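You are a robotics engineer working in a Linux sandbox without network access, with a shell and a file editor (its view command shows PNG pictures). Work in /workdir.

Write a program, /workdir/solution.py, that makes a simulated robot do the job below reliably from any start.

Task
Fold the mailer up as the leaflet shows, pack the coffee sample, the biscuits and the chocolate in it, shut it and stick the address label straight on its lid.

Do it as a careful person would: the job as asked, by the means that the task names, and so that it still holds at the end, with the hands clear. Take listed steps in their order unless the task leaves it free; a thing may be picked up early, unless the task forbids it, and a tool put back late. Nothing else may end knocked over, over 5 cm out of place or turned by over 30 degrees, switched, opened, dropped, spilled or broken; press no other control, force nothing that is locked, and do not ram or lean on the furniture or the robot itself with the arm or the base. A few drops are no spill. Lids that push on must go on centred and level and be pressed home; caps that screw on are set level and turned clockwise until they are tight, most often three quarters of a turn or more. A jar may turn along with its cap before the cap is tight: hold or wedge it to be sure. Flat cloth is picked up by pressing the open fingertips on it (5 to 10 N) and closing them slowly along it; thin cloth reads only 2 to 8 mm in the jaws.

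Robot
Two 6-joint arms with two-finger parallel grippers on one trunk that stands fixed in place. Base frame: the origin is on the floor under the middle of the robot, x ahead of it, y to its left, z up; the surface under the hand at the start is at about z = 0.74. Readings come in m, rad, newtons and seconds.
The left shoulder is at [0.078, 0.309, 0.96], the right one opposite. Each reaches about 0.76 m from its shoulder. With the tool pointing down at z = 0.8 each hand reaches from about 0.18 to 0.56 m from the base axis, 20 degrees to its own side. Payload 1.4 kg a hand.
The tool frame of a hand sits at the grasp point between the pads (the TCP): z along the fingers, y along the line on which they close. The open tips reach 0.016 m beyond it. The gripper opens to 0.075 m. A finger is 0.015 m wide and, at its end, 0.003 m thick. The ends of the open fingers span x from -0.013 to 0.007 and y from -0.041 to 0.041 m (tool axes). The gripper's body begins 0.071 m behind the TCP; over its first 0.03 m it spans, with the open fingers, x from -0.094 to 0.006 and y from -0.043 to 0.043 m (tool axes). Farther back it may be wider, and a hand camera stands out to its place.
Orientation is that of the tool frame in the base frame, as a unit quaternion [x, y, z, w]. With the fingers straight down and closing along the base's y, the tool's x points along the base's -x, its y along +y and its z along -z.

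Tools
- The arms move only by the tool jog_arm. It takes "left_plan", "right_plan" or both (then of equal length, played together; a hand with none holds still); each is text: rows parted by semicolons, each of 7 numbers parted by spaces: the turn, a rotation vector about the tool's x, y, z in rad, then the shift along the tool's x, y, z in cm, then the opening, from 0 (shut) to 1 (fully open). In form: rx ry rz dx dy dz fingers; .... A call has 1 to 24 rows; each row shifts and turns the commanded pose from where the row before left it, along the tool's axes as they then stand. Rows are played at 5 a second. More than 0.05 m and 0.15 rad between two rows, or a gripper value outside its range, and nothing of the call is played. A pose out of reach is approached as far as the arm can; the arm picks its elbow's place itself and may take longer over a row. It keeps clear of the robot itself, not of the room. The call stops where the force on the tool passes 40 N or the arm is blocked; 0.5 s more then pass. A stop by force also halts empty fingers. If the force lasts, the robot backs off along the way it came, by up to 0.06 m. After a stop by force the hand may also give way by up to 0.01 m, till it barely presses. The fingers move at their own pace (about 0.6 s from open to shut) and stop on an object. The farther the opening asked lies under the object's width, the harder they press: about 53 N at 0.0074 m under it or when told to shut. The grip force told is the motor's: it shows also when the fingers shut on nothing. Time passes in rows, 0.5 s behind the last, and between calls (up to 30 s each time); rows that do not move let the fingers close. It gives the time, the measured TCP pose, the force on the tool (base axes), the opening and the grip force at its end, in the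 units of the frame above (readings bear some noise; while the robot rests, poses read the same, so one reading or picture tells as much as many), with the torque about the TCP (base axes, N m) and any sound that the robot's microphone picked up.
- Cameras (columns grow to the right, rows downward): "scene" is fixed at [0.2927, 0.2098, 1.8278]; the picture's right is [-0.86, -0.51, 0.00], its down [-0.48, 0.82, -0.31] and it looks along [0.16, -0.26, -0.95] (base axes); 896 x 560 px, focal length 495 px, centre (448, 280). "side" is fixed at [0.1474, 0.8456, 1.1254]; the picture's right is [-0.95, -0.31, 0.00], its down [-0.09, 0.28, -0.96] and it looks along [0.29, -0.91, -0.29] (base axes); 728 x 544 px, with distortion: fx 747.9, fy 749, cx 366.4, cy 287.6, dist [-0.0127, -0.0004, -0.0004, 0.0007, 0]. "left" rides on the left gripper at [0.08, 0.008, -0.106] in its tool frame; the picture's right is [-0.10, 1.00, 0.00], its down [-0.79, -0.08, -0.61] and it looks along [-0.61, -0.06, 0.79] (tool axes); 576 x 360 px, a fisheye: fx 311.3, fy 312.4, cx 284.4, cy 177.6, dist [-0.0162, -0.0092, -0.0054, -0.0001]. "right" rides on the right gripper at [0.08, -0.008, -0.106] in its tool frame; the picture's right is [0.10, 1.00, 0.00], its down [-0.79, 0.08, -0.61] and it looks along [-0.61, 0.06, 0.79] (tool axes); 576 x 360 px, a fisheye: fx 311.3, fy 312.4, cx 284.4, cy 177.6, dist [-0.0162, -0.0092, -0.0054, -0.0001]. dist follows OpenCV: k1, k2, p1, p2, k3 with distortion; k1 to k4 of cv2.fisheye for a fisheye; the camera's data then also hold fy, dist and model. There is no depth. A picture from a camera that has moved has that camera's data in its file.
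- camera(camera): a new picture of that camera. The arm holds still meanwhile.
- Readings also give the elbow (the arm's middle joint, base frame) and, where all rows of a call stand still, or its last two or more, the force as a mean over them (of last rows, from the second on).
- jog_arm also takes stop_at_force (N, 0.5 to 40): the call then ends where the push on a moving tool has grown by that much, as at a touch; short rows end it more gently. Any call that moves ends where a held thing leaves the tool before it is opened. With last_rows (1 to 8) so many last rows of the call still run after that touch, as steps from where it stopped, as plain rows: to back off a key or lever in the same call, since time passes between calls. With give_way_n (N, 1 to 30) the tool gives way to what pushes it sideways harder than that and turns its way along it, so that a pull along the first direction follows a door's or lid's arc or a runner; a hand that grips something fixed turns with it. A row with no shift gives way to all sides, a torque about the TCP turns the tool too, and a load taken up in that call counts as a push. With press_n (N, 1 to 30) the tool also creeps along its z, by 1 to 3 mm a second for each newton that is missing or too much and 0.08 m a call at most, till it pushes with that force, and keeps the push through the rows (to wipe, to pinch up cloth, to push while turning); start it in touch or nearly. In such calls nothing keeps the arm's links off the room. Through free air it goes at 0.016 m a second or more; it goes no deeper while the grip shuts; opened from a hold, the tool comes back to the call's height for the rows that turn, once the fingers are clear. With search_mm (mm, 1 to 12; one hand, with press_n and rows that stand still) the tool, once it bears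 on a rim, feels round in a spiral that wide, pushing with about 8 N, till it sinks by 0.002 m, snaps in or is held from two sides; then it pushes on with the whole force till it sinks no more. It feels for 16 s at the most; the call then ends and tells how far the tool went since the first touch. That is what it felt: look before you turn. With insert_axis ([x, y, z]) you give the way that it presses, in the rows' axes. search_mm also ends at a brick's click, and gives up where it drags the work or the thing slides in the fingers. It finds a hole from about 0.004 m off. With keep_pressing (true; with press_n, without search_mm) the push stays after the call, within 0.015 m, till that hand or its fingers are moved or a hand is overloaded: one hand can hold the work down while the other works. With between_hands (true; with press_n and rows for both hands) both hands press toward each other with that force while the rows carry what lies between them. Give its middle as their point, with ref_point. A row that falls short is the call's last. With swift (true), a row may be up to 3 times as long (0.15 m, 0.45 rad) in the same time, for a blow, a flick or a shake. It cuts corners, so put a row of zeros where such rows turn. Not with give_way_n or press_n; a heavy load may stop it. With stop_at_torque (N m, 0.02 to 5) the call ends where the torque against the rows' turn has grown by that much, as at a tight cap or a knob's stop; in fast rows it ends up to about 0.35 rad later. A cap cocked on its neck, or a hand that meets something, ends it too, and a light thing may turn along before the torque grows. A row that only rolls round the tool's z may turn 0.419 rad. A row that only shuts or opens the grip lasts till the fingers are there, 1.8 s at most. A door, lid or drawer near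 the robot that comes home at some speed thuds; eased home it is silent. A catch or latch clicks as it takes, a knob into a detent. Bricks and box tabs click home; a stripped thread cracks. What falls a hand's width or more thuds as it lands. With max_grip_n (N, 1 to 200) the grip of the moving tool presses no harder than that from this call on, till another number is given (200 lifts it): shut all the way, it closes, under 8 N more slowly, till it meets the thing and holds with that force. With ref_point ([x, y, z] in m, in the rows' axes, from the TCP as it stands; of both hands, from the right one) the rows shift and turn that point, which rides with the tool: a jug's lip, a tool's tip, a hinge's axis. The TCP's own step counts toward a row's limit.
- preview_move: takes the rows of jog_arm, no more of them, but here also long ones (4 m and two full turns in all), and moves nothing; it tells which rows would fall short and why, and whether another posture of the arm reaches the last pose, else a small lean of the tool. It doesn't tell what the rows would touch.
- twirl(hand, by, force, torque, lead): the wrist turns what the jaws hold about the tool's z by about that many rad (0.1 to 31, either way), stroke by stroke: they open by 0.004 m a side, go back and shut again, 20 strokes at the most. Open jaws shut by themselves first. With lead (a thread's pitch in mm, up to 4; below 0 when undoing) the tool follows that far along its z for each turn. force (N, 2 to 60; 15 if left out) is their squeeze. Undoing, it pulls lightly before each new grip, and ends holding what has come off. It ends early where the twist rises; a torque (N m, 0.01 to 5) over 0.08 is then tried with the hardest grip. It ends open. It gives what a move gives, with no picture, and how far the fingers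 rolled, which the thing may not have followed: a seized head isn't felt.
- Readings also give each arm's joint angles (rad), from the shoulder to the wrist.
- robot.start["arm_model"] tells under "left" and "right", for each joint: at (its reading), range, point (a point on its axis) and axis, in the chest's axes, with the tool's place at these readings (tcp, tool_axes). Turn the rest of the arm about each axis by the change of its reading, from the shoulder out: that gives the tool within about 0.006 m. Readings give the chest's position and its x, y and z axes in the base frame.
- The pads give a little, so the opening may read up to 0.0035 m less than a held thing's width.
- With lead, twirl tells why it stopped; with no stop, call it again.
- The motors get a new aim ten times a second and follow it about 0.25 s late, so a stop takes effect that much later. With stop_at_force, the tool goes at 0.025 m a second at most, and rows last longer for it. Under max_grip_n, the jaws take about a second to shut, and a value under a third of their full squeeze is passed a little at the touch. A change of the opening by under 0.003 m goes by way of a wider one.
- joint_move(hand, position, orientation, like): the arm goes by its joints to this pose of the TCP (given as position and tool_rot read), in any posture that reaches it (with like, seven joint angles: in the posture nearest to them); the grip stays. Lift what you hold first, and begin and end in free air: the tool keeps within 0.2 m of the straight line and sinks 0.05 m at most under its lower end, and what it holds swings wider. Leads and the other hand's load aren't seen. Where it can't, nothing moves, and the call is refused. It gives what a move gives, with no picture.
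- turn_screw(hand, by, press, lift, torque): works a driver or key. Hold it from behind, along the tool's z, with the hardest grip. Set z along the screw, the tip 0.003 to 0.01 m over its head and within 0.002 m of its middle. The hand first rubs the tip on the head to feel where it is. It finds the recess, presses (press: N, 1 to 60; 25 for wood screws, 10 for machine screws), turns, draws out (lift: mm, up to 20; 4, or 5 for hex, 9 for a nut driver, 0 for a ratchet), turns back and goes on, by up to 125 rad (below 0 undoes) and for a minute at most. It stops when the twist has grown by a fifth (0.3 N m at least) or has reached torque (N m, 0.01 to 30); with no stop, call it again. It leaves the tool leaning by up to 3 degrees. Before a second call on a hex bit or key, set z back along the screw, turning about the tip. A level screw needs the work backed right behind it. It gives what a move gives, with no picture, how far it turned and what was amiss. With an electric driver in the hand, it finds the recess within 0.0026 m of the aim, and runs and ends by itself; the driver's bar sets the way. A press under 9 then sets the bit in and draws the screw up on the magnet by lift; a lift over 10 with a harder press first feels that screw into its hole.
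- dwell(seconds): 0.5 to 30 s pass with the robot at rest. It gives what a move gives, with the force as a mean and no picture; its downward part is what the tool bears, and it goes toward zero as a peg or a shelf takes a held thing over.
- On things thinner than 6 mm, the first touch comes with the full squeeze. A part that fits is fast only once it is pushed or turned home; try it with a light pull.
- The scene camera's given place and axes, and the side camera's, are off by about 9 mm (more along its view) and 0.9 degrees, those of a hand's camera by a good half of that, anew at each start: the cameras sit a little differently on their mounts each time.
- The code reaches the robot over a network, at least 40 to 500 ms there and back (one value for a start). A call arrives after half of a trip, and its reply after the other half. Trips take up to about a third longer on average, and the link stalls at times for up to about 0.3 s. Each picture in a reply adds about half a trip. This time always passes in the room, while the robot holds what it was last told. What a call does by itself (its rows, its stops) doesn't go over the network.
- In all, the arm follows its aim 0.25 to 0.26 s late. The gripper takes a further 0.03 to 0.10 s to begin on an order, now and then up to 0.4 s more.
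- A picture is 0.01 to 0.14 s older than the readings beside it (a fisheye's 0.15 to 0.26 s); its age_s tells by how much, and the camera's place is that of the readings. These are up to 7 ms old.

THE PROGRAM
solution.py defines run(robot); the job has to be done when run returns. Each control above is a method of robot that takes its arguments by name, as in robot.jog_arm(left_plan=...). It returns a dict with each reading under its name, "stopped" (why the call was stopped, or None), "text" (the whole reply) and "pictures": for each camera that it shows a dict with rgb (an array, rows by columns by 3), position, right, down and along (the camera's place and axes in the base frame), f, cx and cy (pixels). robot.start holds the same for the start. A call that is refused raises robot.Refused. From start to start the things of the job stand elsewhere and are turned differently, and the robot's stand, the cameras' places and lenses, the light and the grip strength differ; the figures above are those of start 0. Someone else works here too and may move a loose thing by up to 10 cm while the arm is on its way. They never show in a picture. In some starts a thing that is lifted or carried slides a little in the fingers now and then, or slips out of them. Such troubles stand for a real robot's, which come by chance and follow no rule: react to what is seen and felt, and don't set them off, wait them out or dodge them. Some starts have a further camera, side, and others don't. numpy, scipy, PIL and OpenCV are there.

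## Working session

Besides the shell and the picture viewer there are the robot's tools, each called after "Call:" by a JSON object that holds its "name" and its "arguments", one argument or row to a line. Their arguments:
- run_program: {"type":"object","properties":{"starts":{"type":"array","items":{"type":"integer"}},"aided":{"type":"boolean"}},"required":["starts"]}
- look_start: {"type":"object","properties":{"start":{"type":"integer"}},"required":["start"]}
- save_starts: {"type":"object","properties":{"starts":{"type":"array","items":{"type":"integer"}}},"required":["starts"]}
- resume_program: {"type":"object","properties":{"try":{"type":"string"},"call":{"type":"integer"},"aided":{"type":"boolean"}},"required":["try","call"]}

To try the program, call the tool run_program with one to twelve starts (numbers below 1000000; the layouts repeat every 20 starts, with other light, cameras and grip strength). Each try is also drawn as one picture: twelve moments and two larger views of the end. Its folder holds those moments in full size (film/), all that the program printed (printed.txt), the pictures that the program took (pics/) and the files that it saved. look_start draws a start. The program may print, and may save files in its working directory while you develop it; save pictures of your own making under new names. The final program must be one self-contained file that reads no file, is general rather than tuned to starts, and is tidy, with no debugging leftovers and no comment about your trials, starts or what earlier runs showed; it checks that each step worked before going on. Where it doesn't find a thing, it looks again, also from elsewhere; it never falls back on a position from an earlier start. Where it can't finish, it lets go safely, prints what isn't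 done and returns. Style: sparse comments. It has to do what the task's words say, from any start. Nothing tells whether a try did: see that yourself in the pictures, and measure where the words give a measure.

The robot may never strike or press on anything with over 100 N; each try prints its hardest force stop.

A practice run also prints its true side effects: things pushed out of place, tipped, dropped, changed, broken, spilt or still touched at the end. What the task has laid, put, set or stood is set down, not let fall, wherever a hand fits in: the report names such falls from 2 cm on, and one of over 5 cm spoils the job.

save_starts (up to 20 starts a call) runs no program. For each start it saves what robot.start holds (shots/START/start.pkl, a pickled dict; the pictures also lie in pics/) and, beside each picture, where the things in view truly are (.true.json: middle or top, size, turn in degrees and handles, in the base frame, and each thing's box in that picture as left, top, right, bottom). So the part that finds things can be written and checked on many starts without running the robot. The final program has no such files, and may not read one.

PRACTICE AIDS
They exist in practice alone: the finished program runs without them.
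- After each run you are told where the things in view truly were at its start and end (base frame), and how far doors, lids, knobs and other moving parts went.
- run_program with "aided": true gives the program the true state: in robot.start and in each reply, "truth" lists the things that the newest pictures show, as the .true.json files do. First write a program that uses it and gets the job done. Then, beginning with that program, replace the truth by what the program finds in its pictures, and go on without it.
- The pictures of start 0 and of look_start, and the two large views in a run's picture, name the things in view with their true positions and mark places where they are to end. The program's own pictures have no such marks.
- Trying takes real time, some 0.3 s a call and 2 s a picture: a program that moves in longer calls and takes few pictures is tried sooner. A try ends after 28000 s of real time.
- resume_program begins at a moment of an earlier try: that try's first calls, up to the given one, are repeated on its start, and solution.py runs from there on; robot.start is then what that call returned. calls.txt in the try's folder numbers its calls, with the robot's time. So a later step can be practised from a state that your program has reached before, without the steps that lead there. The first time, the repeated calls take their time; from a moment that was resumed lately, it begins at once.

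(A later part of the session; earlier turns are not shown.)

```bash
cd /workdir; cat src/rig.py src/space.py
```

```text
class Failed(Exception):
    pass


TIP = vec(0, 0, 0.016)
OPEN = 0.075
FRICTION = np.radians([0.3, 0.72, 0.58, 0.46, 0.4, 0.47])
PLAY = np.radians([0.12, 0.05, 0.05, 0.2, 0.2, 0.6])
STIFFNESS = vec(75, 75, 75, 12, 12, 10)
FLEX = np.radians([0, 0.06, 0.04, 0.45, 0.5, 0])
# Calibration of an arm: joint offsets, shift and tilt of its base, shift and turn of its camera, wrist flex.
CAL_SIGMA = np.r_[[0.012, 0.02, 0.02, 0.04, 0.04, 0.06], [0.01] * 3, [0.008] * 3, [0.004] * 3, [0.007] * 3, [0.003] * 2]


def tool(web, lean=0.0, toward=None):
    """Fingers down with their webs at one heading, then leant to point toward another (degrees)."""
    toward = web if toward is None else toward
    return rot(rz(toward)[:, 1], -lean) @ rz(web) @ DOWN


def at_tip(p, R, tip=TIP):
    return pose(np.asarray(p, float) - R @ tip, R)


@dataclass
class Step:
    """A true pose of the tool, the force to exert there, the opening, and the speed of the way to it."""
    pose: np.ndarray
    push: tuple = (0, 0, 0)
    width: float = None
    speed: float = None


class Arm:
    def __init__(self, name, start):
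        self.name, self.side = name, SIDES[name]
        self.chain = Chain(start["arm_model"][name], np.array(start["chest position"]))
        self.cal, self.load = np.zeros(len(CAL_SIGMA)), np.zeros((0, 4))
        self.holding = self.leaving = None
        self.take(start)
        self.grip = min(1.0, self.width / OPEN)
        self.rebase()

    def take(self, reply):
        self.read = pose(reply[self.name + "_position"], Rot.from_quat(reply[self.name + "_tool_rot"]).as_matrix())
        self.q = self.chain.ik(self.read)[0]
        self.width = reply[self.name + "_grip_width"]
        self.force = np.array(reply[self.name + "_force"])

    def rebase(self, sent=None):
        self.sent, self.aim, self.lead, self.push = self.read if sent is None else sent, self.read, np.zeros(6), np.zeros(3)

    def error(self, q, cal=None):
        """The motion that takes the tool from where it is read to where it is."""
        cal = self.cal if cal is None else cal
        T, pts, axes = self.chain.frames(q)
        masses = np.array([(pts[1] + pts[2]) / 2, (pts[2] + pts[3]) / 2, pts[3], apply(T, (-0.04, 0, -0.11))])
        lever = masses[None] - pts[:, None]
        torque = 9.81 * (lever[..., 0] * axes[:, None, 1] - lever[..., 1] * axes[:, None, 0])
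        load = (torque * vec(1.4, 1.0, 0.5, 1.0) * (np.arange(6)[:, None] <= vec(1, 2, 3, 5))).sum(1)
        flex = FLEX + np.r_[0, 0, 0, cal[18:20], 0]
        base = pose(pts[0]) @ twist(cal[6:12]) @ pose(-pts[0])
        return base @ self.chain.fk(q + cal[:6] + flex * load) @ inv(T)

    def true(self, read):
        return self.error(self.chain.ik(read)[0]) @ read

    def as_read(self, goal):
        read = goal
        for _ in range(4):
            read = inv(self.error(self.chain.ik(read)[0])) @ goal
        return read

    @property
    def pose(self):
        return self.true(self.read)

    @property
    def goal(self):
        return self.true(self.aim)

    @property
    def tip(self):
        return apply(self.pose, TIP)

    def room(self, goal):
        return self.chain.ik(self.as_read(goal))[1]

    def bent(self, aim, push, lead=0):
        """The motion from a pose as read to the command that pushes there, with the joints led on by their friction."""
        q = self.chain.ik(aim)[0]
        T, points, axes = self.chain.frames(q)
        return self.chain.fk(q + lead + np.cross(axes, apply(T, TIP) - points) @ push / STIFFNESS) @ inv(T)

    def row(self, aim, lead, grip):
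        self.aim, self.lead, self.grip = aim, lead, grip
        return self.bent(aim, self.push, lead) @ aim, grip


def plans(arms, rows):
    """The arguments of a call for rows that hold a commanded pose and an opening for each arm."""
    out = {}
    for arm, column in zip(arms, zip(*rows)):
        poses = [arm.sent] + [T for T, _ in column]
        steps = [inv(A) @ B for A, B in zip(poses, poses[1:])]
        numbers = [[*rotvec(T[:3, :3]), *T[:3, 3] * 100, grip] for T, (_, grip) in zip(steps, column)]
        out[arm.name + "_plan"] = ";".join(" ".join("%.5f" % x for x in row) for row in numbers)
    return out


class Rig:
    """Both arms and the cameras. Without a robot it only pretends to move, for rehearsals."""

    def __init__(self, robot):
        self.robot = robot
        self.arms = {name: Arm(name, robot.start) for name in HANDS}
        self.left, self.right = self.arms["left"], self.arms["right"]
        self.scene_cal = np.zeros(6)
        self.heard = ""

    def other(self, arm):
        return self.left if arm is self.right else self.right

    def call(self, tool, **arguments):
        try:
            reply = getattr(self.robot, tool)(**arguments)
        except self.robot.Refused as e:
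            raise Failed(f"a call was refused: {e}")
        self.heard += reply["text"]
        return reply

    def play(self, commands, **options):
        """Plays lists of commanded poses and openings."""
        if self.robot is None:
            for arm in commands:
                arm.read, arm.width = arm.aim, arm.grip * OPEN
            return
        todo, spare = list(zip(*commands.values())), 8
        while todo:
            rows, sent = [], [a.sent for a in commands]
            while todo and len(rows) < 24:
                parts = int((np.array([gap(S, T) for S, (T, _) in zip(sent, todo[0])]) / (0.048, 0.145)).max()) + 1
                rows.append([(blend(S, T, 1 / parts), grip) for S, (T, grip) in zip(sent, todo[0])])
                sent = [T for T, _ in rows[-1]]
                todo = todo[parts == 1:]
            # A row that falls short would shift all later ones unnoticed, so it is left out.
            if max(distance(arm.sent, T) for row in rows for arm, (T, _) in zip(commands, row)) > 0.008:
                short = re.findall(r"fall short: row (\d+)", self.call("preview_move", **plans(commands, rows))["text"])
                if short:
                    k = min(map(int, short))
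                    rows, todo, spare = rows[:k - 1], rows[k:] + todo, spare - 1
            stopped = None
            if rows:
                reply = self.call("jog_arm", **plans(commands, rows), **options)
                stopped = reply["stopped"]
                for arm, (T, _) in zip(commands, rows[-1]):
                    arm.sent = T
                for arm in self.arms.values():
                    arm.take(reply)
            if stopped and "left the tool" in stopped and spare > 0:
                others = {a: (a.sent, a.grip) for a in self.arms.values() if a not in commands}
                for arm in self.arms.values():
                    arm.sent = arm.read
                near = np.argmin([sum(gap(a.read, T)[0] for a, (T, _) in zip(commands, row)) for row in rows])
                todo = [(*row, *others.values()) for row in rows[near:] + todo]
                commands, spare = [*commands, *others], spare - 2
            elif stopped or spare < 0:
                for arm in self.arms.values() if stopped else commands:
                    arm.rebase(None if stopped else arm.sent)
                raise Failed(f"a move ended early: {stopped or 'the arm has no room'}")

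    def move(self, paths, speed=0.16, spin=24.0, settle=False):
        """Takes the arms together through their lists of steps or true poses."""
        paths = {a: [s if isinstance(s, Step) else Step(s) for s in (p if isinstance(p, list) else [p])] for a, p in paths.items()}
        marks = {a: [(a.aim, a.push, a.grip)] for a in paths}
        for k in range(max(map(len, paths.values()))):
            legs, n = {}, 1
            for a, path in paths.items():
                step, (aim, push, grip) = path[min(k, len(path) - 1)], marks[a][-1]
                goal = a.as_read(step.pose)
                legs[a] = aim, goal, push, np.array(step.push, float), grip if step.width is None else step.width / OPEN
                shift, turn = gap(aim, goal)
                n = max(n, 5 * shift / (step.speed or speed), 5 * np.degrees(turn) / spin, np.abs(step.push - push).max() / 4)
            n = int(np.ceil(n - 0.1))
            for a, (aim, goal, push, force, grip) in legs.items():
                marks[a] += [(blend(aim, goal, s), push + s * (force - push), grip) for s in np.arange(1, n + 1) / n]
        joints = {a: a.chain.ik(np.array([m[0] for m in marks[a]])) for a in paths}
        for a, (_, room) in joints.items():
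            if room[1:].min() < min(0.01, room[0] - 0.005):
                raise Failed(f"the {a.name} arm cannot reach {np.round(marks[a][-1][0][:3, 3], 3)}")
        rows = {a: [] for a in paths}
        for a, (q, _) in joints.items():
            for (aim, a.push, grip), change in zip(marks[a][1:], np.diff(q, axis=0)):
                rows[a].append(a.row(aim, np.clip(a.lead + 6 * change, -FRICTION, FRICTION), grip))
        self.play(rows)
        if settle:
            self.settle(*paths)

    def settle(self, *arms, within=0.0008):
        """Takes up what friction has left between the aim and the reading."""
        for _ in range(4):
            rows = {}
            for a in arms:
                shift, turn = gap(a.aim, a.read)
                if shift > within or turn > 0.008:
                    miss = a.chain.ik(a.aim)[0] - a.q
                    pulling = miss * (a.lead + miss) > 0.5 * FRICTION * np.abs(miss)
                    lead = np.where(pulling, a.lead + miss, 0.8 * FRICTION * np.sign(miss))
                    lead = np.clip(np.where(np.abs(miss) > 0.0012, lead, a.lead), -3 * FRICTION, 3 * FRICTION)
                    rows[a] = [a.row(a.aim, lead, a.grip)]
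            if not rows:
                return
            self.play(rows)

    def set_width(self, arm, width, **options):
        self.play({arm: [arm.row(arm.aim, arm.lead, width / OPEN)]}, **options)

    def wait(self, seconds):
        if self.robot:
            self.call("dwell", seconds=seconds)

    def grip(self, arm, least, most):
        """Shuts the fingers and makes sure that they hold something of that width."""
        self.set_width(arm, 0)
        note("  gripped", arm.name, arm.width * 1e3) if self.robot else None
        if self.robot and not least <= arm.width <= most:
            raise Failed(f"the {arm.name} hand missed its grip")

    def look(self, arm=None):
        """A picture from a hand or the scene camera, placed where the camera truly is."""
        name = arm.name if arm else "scene"
        view = View(self.call("camera", camera=name)["pictures"][name])
        view.told, view.hand = view.T, arm and arm.name
        if arm:
            view.q, view.tool, view.width = arm.q, arm.read, arm.width
        view.T, balls = self.placed(view), []
        for each in self.arms.values():
            _, _, centres, radii = arm_balls(each, each.read, each.width)
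            balls.append(np.c_[apply(each.error(each.q), centres), radii])
        view.prepare(np.concatenate(balls))
        return view

    def placed(self, view, cal=None):
        if view.hand is None:
            return view.told @ twist(self.scene_cal if cal is None else cal)
        arm = self.arms[view.hand]
        cal = arm.cal if cal is None else cal
        return arm.error(view.q, cal) @ view.told @ twist(cal[12:18])


LIMB_RADII = vec(50, 42, 40, 38, 36, 43, 41, 42, 33, 42, 42) / 1000
REACH = vec(0.45, 0.45, 0.35, 0.27, 0.2, 0.1)
FINGER = np.array([(5, 14, 1.8), (-3, 14, 1.8), (4.5, 6, 2.7), (-9, 6, 2.5), (3.5, -3, 3.6), (-16, -2, 3), (-6, -4, 3.4),
                   (2.5, -12, 4.6), (-23, -10, 3.6), (-10, -15, 4.6), (1.5, -22, 5.8), (-31, -18, 4.2), (-15, -27, 6),
                   (0, -34, 7.2), (-39, -27, 5), (-25, -40, 7.5), (-1.5, -47, 8.7), (-48, -35, 5.5), (-58, -43, 6),
                   (-3, -61, 10), (-23, -60, 10), (-44, -57, 10), (-70, -52, 7), (-85, -60, 9)]) / 1000
BODY = np.array([(x, y, -84, 13) for x in (-14, -44, -74) for y in (-31, 0, 31)]
                + [(-44, 0, -110, 30), (-44, 0, -138, 30), (-80, 0, -105, 14), (0, 0, -123, 7), (16, 0, -123, 7),
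                   (32, 0, -123, 7), (48, 0, -123, 7), (64, 0, -123, 7), (87, 0, -116, 19)]) / 1000


def hand_balls(width, side):
    """The hand as balls (x, y, z, radius) in its tool frame; those nearest the fingertips come first."""
    fingers = [(x, s * (width / 2 + r), z, r) for x, z, r in FINGER for s in (1, -1)]
    body = BODY.copy()
    body[-1, 1] = side * 0.008
    return np.r_[fingers, body]


def arm_balls(arm, tools, width):
    """Joint angles, their margin, and the balls of hand and arm, for tool poses as they are read."""
    q, margin, limb = arm.chain.solve(tools)
    hand = np.r_[hand_balls(width, arm.side), arm.load]
    centres = np.einsum("...ij,kj->...ki", tools[..., :3, :3], hand[:, :3]) + tools[..., None, :3, 3]
    return q, margin, np.concatenate([centres, limb], -2), np.r_[hand[:, 3], LIMB_RADII]


def commanded(centres, bent):
    """The balls of an arm as the robot's own guard sees them while the hand pushes."""
    hand = centres[..., :-len(LIMB_RADII), :]
    return np.concatenate([apply(bent, hand), centres[..., -len(LIMB_RADII):, :]], -2)


def block(name, frame, outline, half, margin):
    """A convex prism about the plane z = 0 of a frame: its side planes, its middle plane, half its height."""
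    edge = np.roll(outline, -1, 0) - outline
    out = np.c_[edge[:, 1], -edge[:, 0]] / np.linalg.norm(edge, axis=1, keepdims=True)
    sides = np.c_[out, 0 * out[:, 0], -dot(out, outline)][np.argsort(-dot(edge, edge))]
    planes = np.r_[np.resize(sides, (8, 4)), [(0, 0, 1, 0)]] @ inv(frame)
    return name, planes, half, margin


def cuboid(name, frame, size, margin):
    return block(name, frame, rectangle(*size[:2]), size[2] / 2, margin)


def card_blocks(frame, angles, margin=0.005):
    return [block(name, frame @ T, PANELS[name][3], HALF, margin) for name, T in zip(NAMES, fold(angles))]


TABLE_BLOCK = cuboid("table", pose((0.5, 0, TABLE - 0.1)), (2, 3, 0.2), 0.008)
BEAM_BLOCK = cuboid("beam", pose((0, 0, 0.66)), (0.32, 3, 0.4), 0.012)


def block_gaps(blocks, points):
    planes, half = np.array([b[1] for b in blocks], np.float32), np.array([b[2] for b in blocks], np.float32)
    flat = points.reshape(-1, 3).astype(np.float32)
    d = (planes[..., :3].reshape(-1, 3) @ flat.T).reshape(len(blocks), 9, -1) + planes[..., 3:]
    side, up = d[:, :8].max(1), np.abs(d[:, 8]) - half[:, None]
    gaps = np.hypot(np.maximum(side, 0), np.maximum(up, 0)) + np.minimum(np.maximum(side, up), 0)
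    return gaps.reshape(len(blocks), *points.shape[:-1])


class Clearance:
    """Tells by how much poses of one arm lack room, with the other arm at the given steps."""

    def __init__(self, arm, other, steps):
        self.arm = arm
        read, true, radii = [np.full((1, 3), 9.0)], [np.full((1, 3), 9.0)], [[0]]
        for step in steps:
            T = other.as_read(step.pose)
            _, _, centres, r = arm_balls(other, T, other.width if step.width is None else step.width)
            read.append(commanded(centres, other.bent(T, step.push))), true.append(apply(step.pose @ inv(T), centres)), radii.append(r)
        self.others, self.other_radii = (np.concatenate(read), np.concatenate(true)), np.concatenate(radii)

    def lack(self, reads, error, width, blocks, tip=None, bent=np.eye(4)):
        """Shortfall in m for each kind of obstacle; things may come close near the touching point, tip."""
        q, room, centres, radii = arm_balls(self.arm, reads, width)
        true = np.einsum("...ij,...kj->...ki", error[..., :3, :3], centres) + error[..., None, :3, 3]
        centres = commanded(centres, bent)
        need = np.array([b[3] for b in blocks])[:, None] + 0 * radii
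        if tip is not None:
            hand = hand_balls(width, self.arm.side)
            close = np.r_[0.1 * np.linalg.norm(hand[:, :3] - tip, axis=1) - 0.004, [-0.005] * len(self.arm.load)]
            need[:, :len(close)] = np.minimum(need[:, :len(close)], close)
        rows = [*(need[:, None] + radii - block_gaps(blocks, true)).max(-1)]
        rows.append((BEAM_BLOCK[3] + radii - np.minimum(*block_gaps([BEAM_BLOCK], np.array([centres, true]))[0])).max(-1))
        near = 0 * rows[0] - 1
        for mine, theirs in zip((centres, true), self.others):
            d = cdist(mine.reshape(-1, 3), theirs) - self.other_radii
            near = np.maximum(near, (0.01 + radii - d.min(1).reshape(len(reads), -1)).max(-1))
        return np.array(rows + [near, (0.07 - room) / 5]), q


@dataclass
class Touch:
    """Where a point of the hand is to be, with the hand's preferred turn and how far that may give (degrees)."""
    at: np.ndarray
    turn: np.ndarray
    blocks: list
    tip: np.ndarray
    width: float
    give: tuple
    push: tuple = (0, 0, 0)
    speed: float = None
    angles: dict = None


def fit_path(clearance, touches, supple=15.0):
    """Steps through the touches with the turns of the hand that have room and change least; and what room lacks."""
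    arm = clearance.arm
    spans = np.max([t.give for t in touches], 0)
    grid = np.stack(np.meshgrid(*[np.linspace(-1, 1, 9 if s > 20 else 5) if s else [0] for s in spans]), -1).reshape(-1, 3)
    total, trail, last = 0, [], None
    for t in touches:
        tilt = grid * t.give
        R = Rot.from_euler("z", tilt[:, 2:], True).as_matrix() @ t.turn @ Rot.from_euler("xy", tilt[:, :2], True).as_matrix()
        poses = pose(t.at - R @ t.tip, R)
        nominal = at_tip(t.at, t.turn, t.tip)
        error = arm.error(arm.chain.ik(nominal)[0])
        lack, q = clearance.lack(inv(error) @ poses, error, t.width, t.blocks, t.tip, arm.bent(inv(error) @ nominal, t.push))
        cost = (grid ** 2).sum(1) + (np.maximum(lack, 0) / 0.001).sum(0) + ((np.maximum(lack, 0) / 0.002) ** 2).sum(0)
        cost += ((np.clip(lack + 0.012, 0, 0.012) / 0.012) ** 2).sum(0)
        back = None
        if last is not None:
            change = total[:, None] + cdist(last[0], tilt, "sqeuclidean") / supple ** 2 + 100 * (cdist(last[1], q, "chebyshev") > 1.6)
            back, total = change.argmin(0), change.min(0)
        total, last = total + cost, (tilt, q)
        trail.append((t, poses, lack, back, tilt))
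    k, steps, worst = total.argmin(), [], (0, "")
    for t, poses, lack, back, tilt in trail[::-1]:
        steps.insert(0, Step(poses[k], t.push, t.width, t.speed))
        names = [b[0] for b in t.blocks] + ["beam", "other arm", "reach"]
        worst = max(worst, (lack[:, k].max(), names[lack[:, k].argmax()]))
        trace(t, tilt[k], lack[:, k], names)
        k = None if back is None else back[k]
    return steps, worst


def find_way(clearance, goal, width, blocks):
    """True poses along a free way of the arm to a goal, or None."""
    arm, rng = clearance.arm, np.random.default_rng(0)
    ends = np.array([arm.aim, arm.as_read(goal)])
    qs = arm.chain.ik(ends)[0]
    errors = np.array([arm.error(q) for q in qs])

    def lacking(q):
        reads = arm.chain.fk(q)
        far = cdist(q, qs)
        share = far[:, 0] / (far.sum(1) + 1e-9)
        error = errors[0] + share[:, None, None] * (errors[1] - errors[0])
        return np.max([clearance.lack(reads, error, w, blocks)[0] for w in {width, arm.grip * OPEN}], 0), far

    allowed = np.maximum(lacking(qs)[0], 0) + 0.001

    def free(q):
        lack, far = lacking(q)
        return (lack <= (allowed[:, None] * np.clip(2 - far / 0.15, 0, 1)).max(-1)).all(0)

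    def advance(a, b):
        """The farthest point that is reached on the line from a to b."""
        line = np.linspace(a, b, 2 + int(np.abs((b - a) * REACH).sum() / 0.012))
        for k in range(0, len(line), 16):
            ok = free(line[k:k + 16])
            if not ok.all():
                return line[max(0, k + ok.argmin() - 2)]
        return b

    trees, route = ([[qs[0]]], [[qs[1]]]), list(qs) if np.allclose(advance(*qs), qs[1]) else None
    for k in range(0 if route else 500):
        size, T = rng.random() * min(0.5 + k / 40, 1.3), blend(*ends, rng.choice([k % 2, k % 2, 0.25, 0.5, 0.75]))
        T = pose(T[:3, 3] + size * rng.normal((-0.02, arm.side * 0.03, 0.1), 0.07), Rot.from_rotvec(size * rng.normal(0, 0.2, 3)).as_matrix() @ T[:3, :3])
        q, halves = np.clip(arm.chain.ik(T)[0], arm.chain.lo + 0.1, arm.chain.hi - 0.1), [None, None]
        for side in (k % 2, 1 - k % 2):
            branch = min(trees[side], key=lambda b: np.linalg.norm((b[-1] - q) * REACH) + 0.01 * len(b))
            q = advance(branch[-1], q)
            halves[side] = branch + [q]
            if not np.allclose(q, branch[-1]):
                trees[side].append(halves[side])
        if np.allclose(halves[0][-1], halves[1][-1]):
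            nodes, route = halves[0] + halves[1][-2::-1], [qs[0]]
            while len(nodes) > 1:
                far = next(j for j in range(len(nodes) - 1, 0, -1) if j == 1 or np.allclose(advance(nodes[0], nodes[j]), nodes[j]))
                nodes = nodes[far:]
                route.append(nodes[0])
            break
    if route is None:
        return None
    legs = [np.linspace(a, b, 2 + int(max(np.abs(b - a).max() / 0.14, np.linalg.norm((b - a) * REACH) / 0.04)))[1:] for a, b in zip(route, route[1:])]
    return [arm.true(T) for T in arm.chain.fk(np.concatenate(legs))[:-1]] + [goal]
```

```bash
cd /workdir; cat src/see.py src/calib.py; cat fake.py; cat b.sh lg.sh
```

```text
def on_table(x, y, yaw, height=HALF):
    return pose((x, y, TABLE + height), rz(yaw))


def heading(d):
    return np.degrees(np.arctan2(d[1], d[0]))


def rectangle(a, b):
    return np.array([(-a, -b), (a, -b), (a, b), (-a, b)]) / 2


def corners(size):
    return np.array([(*p, z * size[2] / 2) for z in (-1, 1) for p in rectangle(*size[:2])])


def sample(image, px):
    shape = px.shape[:-1]
    px = px.astype(np.float32).reshape(shape[0], -1, 2)
    out = cv2.remap(image, px[..., 0], px[..., 1], cv2.INTER_LINEAR, borderMode=cv2.BORDER_CONSTANT, borderValue=np.nan)
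    return out.reshape(shape)


def grid(lo, hi, step, z):
    a, b = np.meshgrid(np.arange(lo[0], hi[0], step), np.arange(lo[1], hi[1], step), indexing="ij")
    return np.stack([a, b, 0 * a + z], -1)


def ramp(x, zero, one):
    return np.clip((x - zero) / (one - zero), -1, 1)


class View(Camera):
    """A picture with its colours taken relative to the table top's, and the robot blanked out."""

    def prepare(self, balls):
        f = cv2.GaussianBlur(self.rgb.astype(np.float32), (0, 0), 0.7) + 4
        hidden = np.zeros(f.shape[:2], np.uint8)
        local = apply(inv(self.T), balls[:, :3])
        for p, r in zip(local, balls[:, 3]):
            far = np.linalg.norm(p)
            if p[2] > 0.3 * far and far > 1.5 * r:
                ring = p + r * np.array([rot(p, a) for a in range(0, 360, 45)]) @ unit(np.cross(p, (1, 0, 0)))
                cv2.fillConvexPoly(hidden, cv2.convexHull(self.pixels(ring).round().astype(np.int32)), 1)
        f[cv2.dilate(hidden, np.ones((7, 7), np.uint8)) > 0] = np.nan
        maps = np.log([f[..., 0] / f[..., 1], f[..., 1] / f[..., 2], f.mean(2)])
        table = np.array([sample(m, self.project(grid((0.2, -0.6), (0.75, 0.5), 0.01, TABLE))).ravel() for m in maps])
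        table = table[:, np.isfinite(table[2])]
        wood = np.median(table[:, table[2] >= np.percentile(table[2], 30)], 1) if table.size else np.nanmedian(maps, (1, 2))
        self.red, self.yellow, self.light = maps - wood[:, None, None]
        dark = cv2.morphologyEx((self.light < -0.95).astype(np.uint8), cv2.MORPH_OPEN, np.ones((4, 4), np.uint8))
        self.brown = np.where(cv2.dilate(dark, np.ones((7, 7), np.uint8)) > 0, np.nan, self.red + self.yellow).astype(np.float32)

    def evidence(self, name):
        """From -1 to 1: how much each pixel looks like the named thing."""
        red, yellow, light = self.red, self.yellow, self.light
        if name == "card":
            return ramp(self.brown, 0.13, 0.21)
        if name == "coffee sample":
            return ramp(red - yellow, 0.22, 0.45)
        if name == "biscuits":
            return ramp(np.maximum(red + 0.25, yellow + 0.19), 0, -0.13)
        if name == "chocolate":
            return np.minimum(ramp(yellow - 2.3 * np.abs(red), 0.06, 0.25), ramp(yellow, 0.2, 0.4))
        if name == "board":
            return np.where(np.abs(red) + np.abs(yellow) > 0.55, 0, ramp(red + yellow, -0.12, -0.2)) + 0 * red
        return np.minimum(ramp(red + yellow, -0.07, -0.15), ramp(light, *((-0.1, 0.1) if name == "label" else (-0.6, -0.4))))

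    def match(self, image, faces, z, centre, span, yaws, step, rim=4):
        """The place and score of the best match of a shape, given as convex sets of points about the height z."""
        size = int(max(np.linalg.norm(face, axis=1).max() for face in faces) * 1.6 / step) + rim
        lo, hi = vec(*centre) - span - size * step, vec(*centre) + span + size * step
        top = np.nan_to_num(sample(image.astype(np.float32), self.project(grid(lo, hi, step, z))))
        eye, best = self.T[:3, 3] - vec(*centre, z), (None, -np.inf)
        for yaw in yaws:
            mask = np.zeros((2 * size + 1,) * 2, np.uint8)
            for face in faces:
                p = face @ rz(yaw).T
                flat = eye[:2] + (p - eye)[:, :2] * eye[2] / np.maximum(eye[2] - p[:, 2:], 0.01)
                cv2.fillConvexPoly(mask, cv2.convexHull(np.round(flat[:, ::-1] / step + size).astype(np.int32)), 1)
            template = (2.0 * mask - cv2.dilate(mask, np.ones((2 * rim + 1,) * 2, np.uint8))).astype(np.float32)
            score = cv2.matchTemplate(top, template, cv2.TM_CCORR) / np.abs(template).sum()
            i, j = np.unravel_index(score.argmax(), score.shape)
            if score[i, j] > best[1]:
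                best = pose((*(lo + step * vec(i + size, j + size)), z), rz(yaw)), score[i, j]
        return best


def find_steps(image, px, n, reach, signed=True, cap=0.3):
    """Where, within reach along n, the image falls most clearly; and by how much (nan where it is hidden)."""
    s = np.arange(-reach - 4, reach + 4.1, 0.5)
    profile = sample(image, px[:, None] + s[None, :, None] * n[:, None])
    total, bad = np.nan_to_num(profile).cumsum(1), np.isnan(profile).cumsum(1)
    fall = (2 * total[:, 7:-8] - total[:, :-15] - total[:, 14:-1]) / 7
    fall = np.where(bad[:, 14:-1] > bad[:, :-15], -1, np.where(np.reshape(signed, (-1, 1)), fall, np.abs(fall)))
    at, rows = s[7:-8] + 0.25, np.arange(len(px))
    best = np.argmax(np.minimum(fall, cap) * (1 - 0.3 * (at / (reach + 1)) ** 2), 1)
    near = np.clip(best[:, None] + np.arange(-3, 4), 0, len(at) - 1)
    peak = np.maximum(fall[rows[:, None], near] - 0.7 * fall[rows, best][:, None], 0) + 1e-9
    shift = (peak * at[near]).sum(1) / peak.sum(1)
    return px + shift[:, None] * n, np.where(fall[:, len(at) // 2] == -1, np.nan, fall[rows, best])


def fit_edges(match, x, sigma, reaches):
    """Fits x so that predicted edges lie on seen ones; match(x, reach) gives the misses as a function of x.

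    Returns x, its information matrix, and how many edge points agree of how many are in view."""
    prior, x, sigma = np.array(x, float), np.array(x, float), np.array(sigma, float)
    for reach in reaches:
        misses, seen = match(x, reach)
        r = misses(x)
        J = np.array([(misses(x + d) - r) * 100 for d in np.diag(sigma) / 100]).T
        z = np.zeros(len(x))
        for scale in np.geomspace(reach, max(0.6, reach / 6), 6):
            w = 0.3 / (1 + ((r + J @ z) / scale) ** 2) ** 2 / max(1, reach / 6) ** 2
            H = (J * w[:, None]).T @ J
            z = -np.linalg.solve(H + np.eye(len(x)), J.T @ (w * r) + (x - prior) / sigma)
        x = x + z * sigma
    return x, H / np.outer(sigma, sigma), int((np.abs(misses(x)) < 1.5).sum()), seen


def fit_solid(view, image, frame, size, reaches, sigma=(0.01, 0.01, 0, 0, 0, 0.15), within=np.eye(4)):
    """The frame of a flat cuboid whose outline the image shows, and the share of the outline that agrees."""
    free = np.flatnonzero(sigma)

    def placed(x):
        return frame @ twist(np.eye(6)[free].T @ x)

    def match(x, reach):
        T, ends = placed(x), apply(within, corners(size))
        local = apply(inv(view.T) @ T, ends)
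        flat = local @ Rot.align_vectors([UP], [local.mean(0)])[0].as_matrix().T
        ends = ends[cv2.convexHull((1000 * flat[:, :2] / flat[:, 2:]).astype(np.float32), returnPoints=False)[:, 0]]
        lines = [np.linspace(a, b, int(np.linalg.norm(b - a) / 0.003))[1:-1] for a, b in zip(ends, np.roll(ends, -1, 0))]
        points = np.concatenate([line[:-1] for line in lines])
        px = view.project(apply(T, points))
        t = view.project(apply(T, np.concatenate([line[1:] for line in lines]))) - px
        n = np.c_[t[:, 1], -t[:, 0]] / np.linalg.norm(t, axis=1, keepdims=True)
        target, strength = find_steps(image.astype(np.float32), px, n, reach, cap=1.2)
        good = np.nan_to_num(strength) > 0.35
        return lambda x: dot(view.project(apply(placed(x), points)) - target, n)[good], np.isfinite(strength).sum()

    x, _, agree, seen = fit_edges(match, np.zeros(len(free)), np.array(sigma)[free], reaches)
    return placed(x), agree / max(seen, 40)


def spread(view, point, length):
    """A round kernel whose radius is a length at a point."""
    r = int(length * view.f[0] / np.linalg.norm(view.T[:3, 3] - point)) + 1
    return cv2.getStructuringElement(cv2.MORPH_ELLIPSE, (2 * r + 1,) * 2)


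def find_solid(view, image, size, z, centre, span, yaws):
    """The frame of a cuboid with its middle at the height z, or None."""
    kernel = spread(view, (*centre, z), 0.004)
    filled = cv2.morphologyEx(np.nan_to_num(image), cv2.MORPH_CLOSE, kernel)
    frame, score = view.match(filled, [corners(size)], z, centre, vec(*span), yaws, 0.004, rim=2)
    if score < 0.35:
        return None
    frame, share = fit_solid(view, image, frame, size, np.maximum(len(kernel) * vec(1, 0.7, 0.4, 0.25), 2).round())
    note("     solid", float(score), share) if VERBOSE else None
    return frame if share + score > 1.1 else None


def find_pack(view, name, bottom, centre=(0.5, 0.0), span=(0.33, 0.62)):
    colour, z = view.evidence(name), bottom + PACKS[name][2] / 2
    near = cv2.dilate((colour > 0.5).astype(np.uint8), spread(view, (*centre, z), 0.03))
    filled = np.zeros_like(near)
    for contour in cv2.findContours((colour > 0.5).astype(np.uint8), cv2.RETR_EXTERNAL, cv2.CHAIN_APPROX_SIMPLE)[0]:
        cv2.fillConvexPoly(filled, cv2.convexHull(contour), 1)
    patch = np.where(cv2.erode(filled, np.ones((3, 3), np.uint8)), view.evidence("pale"), view.evidence("label"))
    image = np.where(near, np.maximum(colour, patch), colour)
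    return find_solid(view, image, PACKS[name], z, centre, span, range(0, 180, 6))


def find_label(view, centre=(0.5, 0.0), span=(0.22, 0.68)):
    """The label on its dark feeder, with its x from the free end to the far one."""
    z = TABLE + FEEDER[2]
    near = cv2.dilate((view.light < -0.7).astype(np.uint8), spread(view, (*centre, z), 0.035))
    frame = find_solid(view, np.where(near, view.evidence("label"), -1), LABEL, z, centre, span, range(-75, 76, 5))
    if frame is not None:
        around = [(0.055 + 0.02 * k, 0.01 * j, 0) for k in range(2) for j in range(-4, 5)]
        around += [(0.01 * k, s * 0.043, 0) for k in range(5) for s in (-1, 1)]
        if np.mean(sample(view.light, view.project(apply(frame, around))) < -0.6) > 0.6:
            return frame


def find_leaflet(view):
    """The frame of the leaning sheet, found by its print and then by its pale edge."""
    frame = pose((0.65, 0, TABLE))
    kernel = spread(view, frame[:3, 3], 0.03)
    light, tint = np.nan_to_num(view.light), np.nan_to_num(view.red + view.yellow)
    ground = cv2.morphologyEx(light, cv2.MORPH_CLOSE, kernel)
    pale = -cv2.morphologyEx(cv2.medianBlur(tint, 5), cv2.MORPH_OPEN, kernel)
    ink = (ground - light > 0.3) & (pale > 0.08) & (np.abs(view.red - 0.7 * view.yellow) < 0.2)
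    inked = cv2.morphologyEx(ink.astype(np.uint8), cv2.MORPH_CLOSE, kernel)
    image = (2.0 * inked - 1 + ramp(pale, 0.08, 0.14)) / 2
    for span in ((0.2, 0.45), (0.05, 0.05)):
        frame, score = view.match(image, [apply(LEANING, corners(LEAFLET))], TABLE, frame[:2, 3], vec(*span), range(-45, 46, 3), 0.005, rim=5)
    frame, share = fit_solid(view, 8 * pale, frame, LEAFLET, (16, 10, 6, 4), (0.03, 0.03, 0, 0, 0, 0.15), LEANING)
    note("     leaflet", float(score), share) if VERBOSE else None
    return frame if score + share > 0.6 else None


def find_clutter(view):
    """Outlines of large coloured things on the table."""
    lo, step = vec(0.2, -0.8), 0.005
    top = sample(np.abs(view.red - 0.7 * view.yellow), view.project(grid(lo, (0.85, 0.8), step, TABLE + 0.02)))
    mask = cv2.morphologyEx((top > 0.3).astype(np.uint8), cv2.MORPH_OPEN, np.ones((9, 9), np.uint8))
    ways = np.array([rz(a)[:2, 0] for a in range(0, 360, 45)])
    for contour in cv2.findContours(mask, cv2.RETR_EXTERNAL, cv2.CHAIN_APPROX_SIMPLE)[0]:
        if cv2.contourArea(contour) * step ** 2 > 0.009:
            reach = (ways @ (lo + step * contour[:, 0, ::-1]).T).max(1) + 0.005
            yield np.array([np.linalg.solve(ways[[k - 1, k]], reach[[k - 1, k]]) for k in range(8)])


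def locate_camera(view, frame, loose):
    """The camera's pose in the flat blank's frame and its covariance, or None."""
    for turn in (0, -6, 6, -12, 12) if loose else (0,):
        guess = inv(frame) @ view.T
        guess[:3, :3] = rz(turn) @ guess[:3, :3]
        reaches = (36, 30, 24, 16, 10, 6, 4, 3) if loose else (16, 10, 6, 4, 3)
        x, info, agree, seen = fit_card([view], lambda x: ([guess @ twist(x)], {}), np.zeros(6), [0.02] * 3 + [0.06] * 3, reaches)
        if agree > max(100, 0.8 * seen):
            floor = np.diag([0.0005] * 3 + [0.002] * 3) ** 2
            return guess @ twist(x), 0.3 * np.linalg.inv(info + np.eye(6)) + floor


def slack(arm, view):
    """The covariance that the play in the joints gives to a hand camera's pose."""
    _, points, axes = arm.chain.frames(view.q)
    R = view.told[:3, :3]
    J = np.c_[np.cross(axes, view.told[:3, 3] - points) @ R, axes @ R].T * PLAY
    return J @ J.T


def tip_points(width):
    return np.array([(0.0055, s * (width / 2 + 0.0012), 0.016) for s in (-1, 1)])


def find_tips(view):
    """Pixels of the two open fingertips in a hand's own picture, or None against a dark ground."""
    out = []
    for guess in view.project(apply(view.tool, tip_points(view.width)), view.told):
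        x0, y0 = int(guess[0]) - 30, int(guess[1]) - 34
        roi = view.rgb[y0:y0 + 68, x0:x0 + 60].max(2).astype(np.float32)
        roi = cv2.resize(roi, None, fx=4, fy=4, interpolation=cv2.INTER_CUBIC)
        lo, hi = np.percentile(roi, (3, 55))
        _, label, stats, _ = cv2.connectedComponentsWithStats((roi < (lo + hi) / 2).astype(np.uint8))
        ys, xs = np.nonzero(label == 1 + np.argmax(stats[1:, 4]))
        end = xs[(ys >= ys.min() + 8) & (ys < ys.min() + 20)]
        if hi < 2.2 * lo or ys.min() < 4 or not len(end) or np.ptp(end) > 56:
            return None
        out.append((x0 + (end.mean() + 0.5) / 4 - 0.5, y0 + ys.min() / 4 - 0.5))
    return np.array(out)


def adjust(rig, frame, sights):
    """Fits both arms, the scene camera and the blank's place to all sights of the blank so far."""
    n = len(CAL_SIGMA)
    part = {"left": slice(0, n), "right": slice(n, 2 * n), None: slice(2 * n, 2 * n + 6)}
    sigma = np.r_[CAL_SIGMA, CAL_SIGMA, 0.006, 0.006, 0.012, [0.01] * 3]
    x = np.r_[rig.left.cal, rig.right.cal, rig.scene_cal, frame[:2, 3], heading(frame[:3, 0])]
    whiten = [np.linalg.inv(np.linalg.cholesky(cov)) for _, _, cov in sights]
    tips = {}
    for view, _, _ in sights:
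        if view.hand and view.tips is not None:
            tips.setdefault(view.hand, (view, []))[1].append(view.tips)

    def residuals(x):
        blank, r = on_table(*x[-3:]), [x[:-3] / sigma]
        for (view, seen, _), W in zip(sights, whiten):
            D = inv(blank @ seen) @ rig.placed(view, x[part[view.hand]])
            r.append(W @ np.r_[D[:3, 3], rotvec(D[:3, :3])])
        for hand, (view, found) in tips.items():
            px = view.project(apply(view.tool, tip_points(view.width)), view.told @ twist(x[part[hand]][12:18]))
            r.append((px - np.median(found, 0)).ravel() / 0.7)
        return np.concatenate(r)

    scale = np.r_[sigma, 0.02, 0.02, 2.0]
    for _ in range(3):
        r = residuals(x)
        J = np.array([(residuals(x + d) - r) * 1000 for d in np.diag(scale) / 1000]).T
        x = x - scale * np.linalg.lstsq(J, r, rcond=None)[0]
    rig.left.cal, rig.right.cal, rig.scene_cal = x[part["left"]], x[part["right"]], x[part[None]]
    return on_table(*x[-3:]), np.sqrt(np.mean(residuals(x)[len(sigma):] ** 2))


def parked(arm):
    return pose((0.27, arm.side * 0.4, 0.99), tool(arm.side * 10))


def calibration_poses(arm, frame):
    """Varied poses from which the hand's camera sees the blank."""
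    centre, base = apply(frame, (0.02, 0, 0)), arm.chain.point[0]
    poses = []
    for ahead, aside, height, lean, swing, roll in (
            (0.0, 0.03, 0.17, 15, 0, 0), (0.03, 0.09, 0.10, 5, 25, -25), (0.02, -0.01, 0.11, 40, -10, 10),
            (-0.01, 0.05, 0.12, 25, 35, 55), (0.05, 0.06, 0.12, 30, -30, -60), (0.0, 0.02, 0.09, 12, 0, 0)):
        p = centre + vec(ahead, arm.side * aside, height)
        p[0] = max(p[0], 0.31)
        heading = np.degrees(np.arctan2(p[1] - base[1], p[0] - base[0])) + arm.side * swing
        for _ in range(12):
            T = pose(p, tool(heading - arm.side * roll, lean, heading))
            if arm.room(T) > 0.15:
                poses.append(T)
                break
            p = p + 0.015 * unit(np.r_[base[:2] - p[:2], 0])
    return poses


def calibrate(rig):
    """Uses the flat blank as a target to learn where the hands and cameras truly are."""
    def glide(arm, T):
        ends = arm.chain.ik(np.array([arm.aim, arm.as_read(T)]))[0]
        rig.move({arm: [arm.true(read) for read in arm.chain.fk(np.linspace(*ends, 4)[1:])]}, speed=0.2, spin=30)

    for _ in range(3):
        rig.move({a: Step(parked(a), width=OPEN) for a in rig.arms.values()})
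        view = rig.look()
        frame = find_mailer(view, {}, on_table(0.4, -0.05, 0), (0.22, 0.4), 60)
        sight = None if frame is None else locate_camera(view, frame, False)
        if sight is None:
            continue
        sights = [(view, *sight)]
        frame, _ = adjust(rig, frame, sights)
        for arm in rig.arms.values():
            for T in calibration_poses(arm, frame):
                glide(arm, T)
                view = rig.look(arm)
                view.tips = find_tips(view)
                sight = locate_camera(view, frame, sum(v.hand == arm.name for v, _, _ in sights) < 3)
                if sight is not None:
                    sights.append((view, sight[0], sight[1] + slack(arm, view)))
                    frame, misfit = adjust(rig, frame, sights)
            glide(arm, parked(arm))
        counts = [sum(v.hand == arm.name for v, _, _ in sights) for arm in rig.arms.values()]
        note("calibration", counts, misfit)
        if min(counts) >= 4 and misfit < 2.0:
            return frame
    raise Failed("the flat mailer could not be found and measured")
# kinematic stand-in for the robot, to check plans offline:  python3 fake.py [starts | r]
import sys, pickle, os, json, glob, time, traceback, numpy as np, types
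os.environ['OMP_NUM_THREADS']='1'
from scipy.spatial.transform import Rotation as Rot
os.chdir('/workdir/tmp')
sol = types.ModuleType('sol'); sys.modules['sol'] = sol
exec(compile(open(os.environ.get('SOL', '/workdir/solution.py')).read(), 'solution.py', 'exec'), sol.__dict__)
class Fake:
    Refused = RuntimeError
    def __init__(s, start):
        s.start = pickle.load(open(f'/workdir/shots/{start}/start.pkl', 'rb')); s.t = 0; s.calls = 0; s.pics = 0; s.truth = {}
        for f in glob.glob(f'/workdir/shots/{start}/pics/*.true.json'):
            j = json.load(open(f))
            for t in (j if isinstance(j, list) else j.get('things', j)): s.truth[t['name']] = t
    def reply(s):
        r = dict(stopped=None, text='click click'); s.calls += 1
        for h in sol.HANDS:
            T = s.rig.arms[h].aim
            r.update({h + '_position': T[:3, 3], h + '_tool_rot': Rot.from_matrix(T[:3, :3]).as_quat(), h + '_grip_width': s.rig.arms[h].grip * .075, h + '_force': np.zeros(3)})
        for a in s.rig.arms.values():
            if len(a.load): r[a.name + '_grip_width'] = 0.056
        return r
    def jog_arm(s, **kw):
        for h in sol.HANDS:
            if h + '_plan' in kw:
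                rows = np.array([r.split() for r in kw[h + '_plan'].split(';')], float)
                if np.linalg.norm(rows[:, :3], axis=1).max() > .15 or np.linalg.norm(rows[:, 3:6], axis=1).max() > 5: print('ROW TOO LONG')
        s.t += len(rows) / 5 + .6
        return s.reply()
    def preview_move(s, **kw): return dict(text='every row is in reach')
    def dwell(s, seconds): s.t += seconds; return s.reply()
sol.FAKE = True
sol.note = lambda *a: print(*[("%.2f" % x if isinstance(x, float) else x) for x in a], flush=True)
def look(self, arm=None): fake.pics += 1
def grip(self, arm, *a): self.set_width(arm, 0)
def see_pack(self, view, name, **kw):
    if name in self.known: self.packs[name] = self.known[name]
    return True
def see_label(self, view, **kw):
    self.label = self.known['label']; self.things["feeder"] = sol.cuboid("feeder", self.label @ sol.pose((0.041, 0, -0.0375)), sol.FEEDER, 0.012); return True
def seek_pack(self, name): pass
def stow_again(self, name):
    if self.lies_well(name): self.stowed.append(name)
    else: self.perform(sol.Packing.stow, [(name, hand, drawn) for drawn in (False, True) for hand in sol.HANDS])
sol.Rig.look, sol.Rig.grip = look, grip
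sol.Bench.see_label, sol.Packing.seek_pack = see_label, seek_pack
sol.Bench.see_pack = lambda *a, **k: True
sol.Job.see_held_label = lambda self, guess: guess
sol.Job.check_label = lambda self: None
_survey = sol.Bench.survey
sol.Bench.survey = lambda self, views: _survey(self, [v for v in views if v])
_resume = sol.resume
def resume(robot, run, name):
    job = _resume(robot, run, name); fake.rig = job.rig; job.known = {'label': job.label}; return job
sol.resume = resume
def begin(robot):
    rig = fake.rig = sol.Rig(robot); T = fake.truth
    rig.move({a: sol.Step(sol.parked(a), width=.075) for a in rig.arms.values()})
    job = sol.Job(rig, sol.on_table(*T['mailer']['centre'][:2], T['mailer']['yaw'] + 90))
    v = sol.View(fake.start['pictures']['scene']); v.hand = None; v.prepare(np.zeros((0, 4)))
    job.packs = {n: sol.pose(T[n]['centre'], sol.rz(T[n]['yaw'])) for n in sol.PACKS}
    off = sol.pose((job.packs['chocolate'][:3, 3] - sol.find_pack(v, 'chocolate', .748)[:3, 3]) * (1, 1, 0)); v.T = off @ v.T
    job.known = {'label': sol.pose(T['address label']['centre'], sol.rz(T['address label']['yaw'] + 90))}
    job.survey([v])
    return job
sol.begin = begin
for n in sys.argv[1:] or [17]:
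    fake = Fake(int(n)); t0 = time.time(); print('=== start', n)
    try: sol.main(fake)
    except sol.Failed as e: print('FAILED', e, [f.name for f in traceback.extract_tb(sys.exc_info()[2]) if f.name not in ('g','perform','choose')][2:])
    print('robot time %.0f s, %d calls, %d pics, cpu %.0f s' % (fake.t, fake.calls, fake.pics, time.time() - t0))
#!/bin/bash
# build a development solution.py from the modules and an experiment
cd /workdir; cat $(cat src/MODULES) src/devh.py src/$1.py > solution.py; python3 -m py_compile solution.py
#!/bin/bash
# lg.sh run [from-pattern] [width] : compact logs of all starts of a run
for d in /workdir/runs/$1*; do echo == $(basename $d); sed -n "/${2:-calibration}/,\$p" $d/dbg.txt | grep -v "chose take_side\|chose room\|gripped" | sed -E 's/ \{.(prev|came).*//; s/\(the readings.*//; s/; the commanded pose.*//; s/ [LR]bear=(9[0-9]|100)\/(89|90)//g; s/ [LR]top=80\/8[0-9]//g; s/  */ /g; s/\[ /[/g; s/ \]/]/g; s/ $//' | grep -vE "see.*\) err \[-?[0-2]\.[0-9]? -?[0-2]\.[0-9]?\] -?[01]\.[0-9] [0-9/]*$" | cut -c1-${3:-170}; done
```

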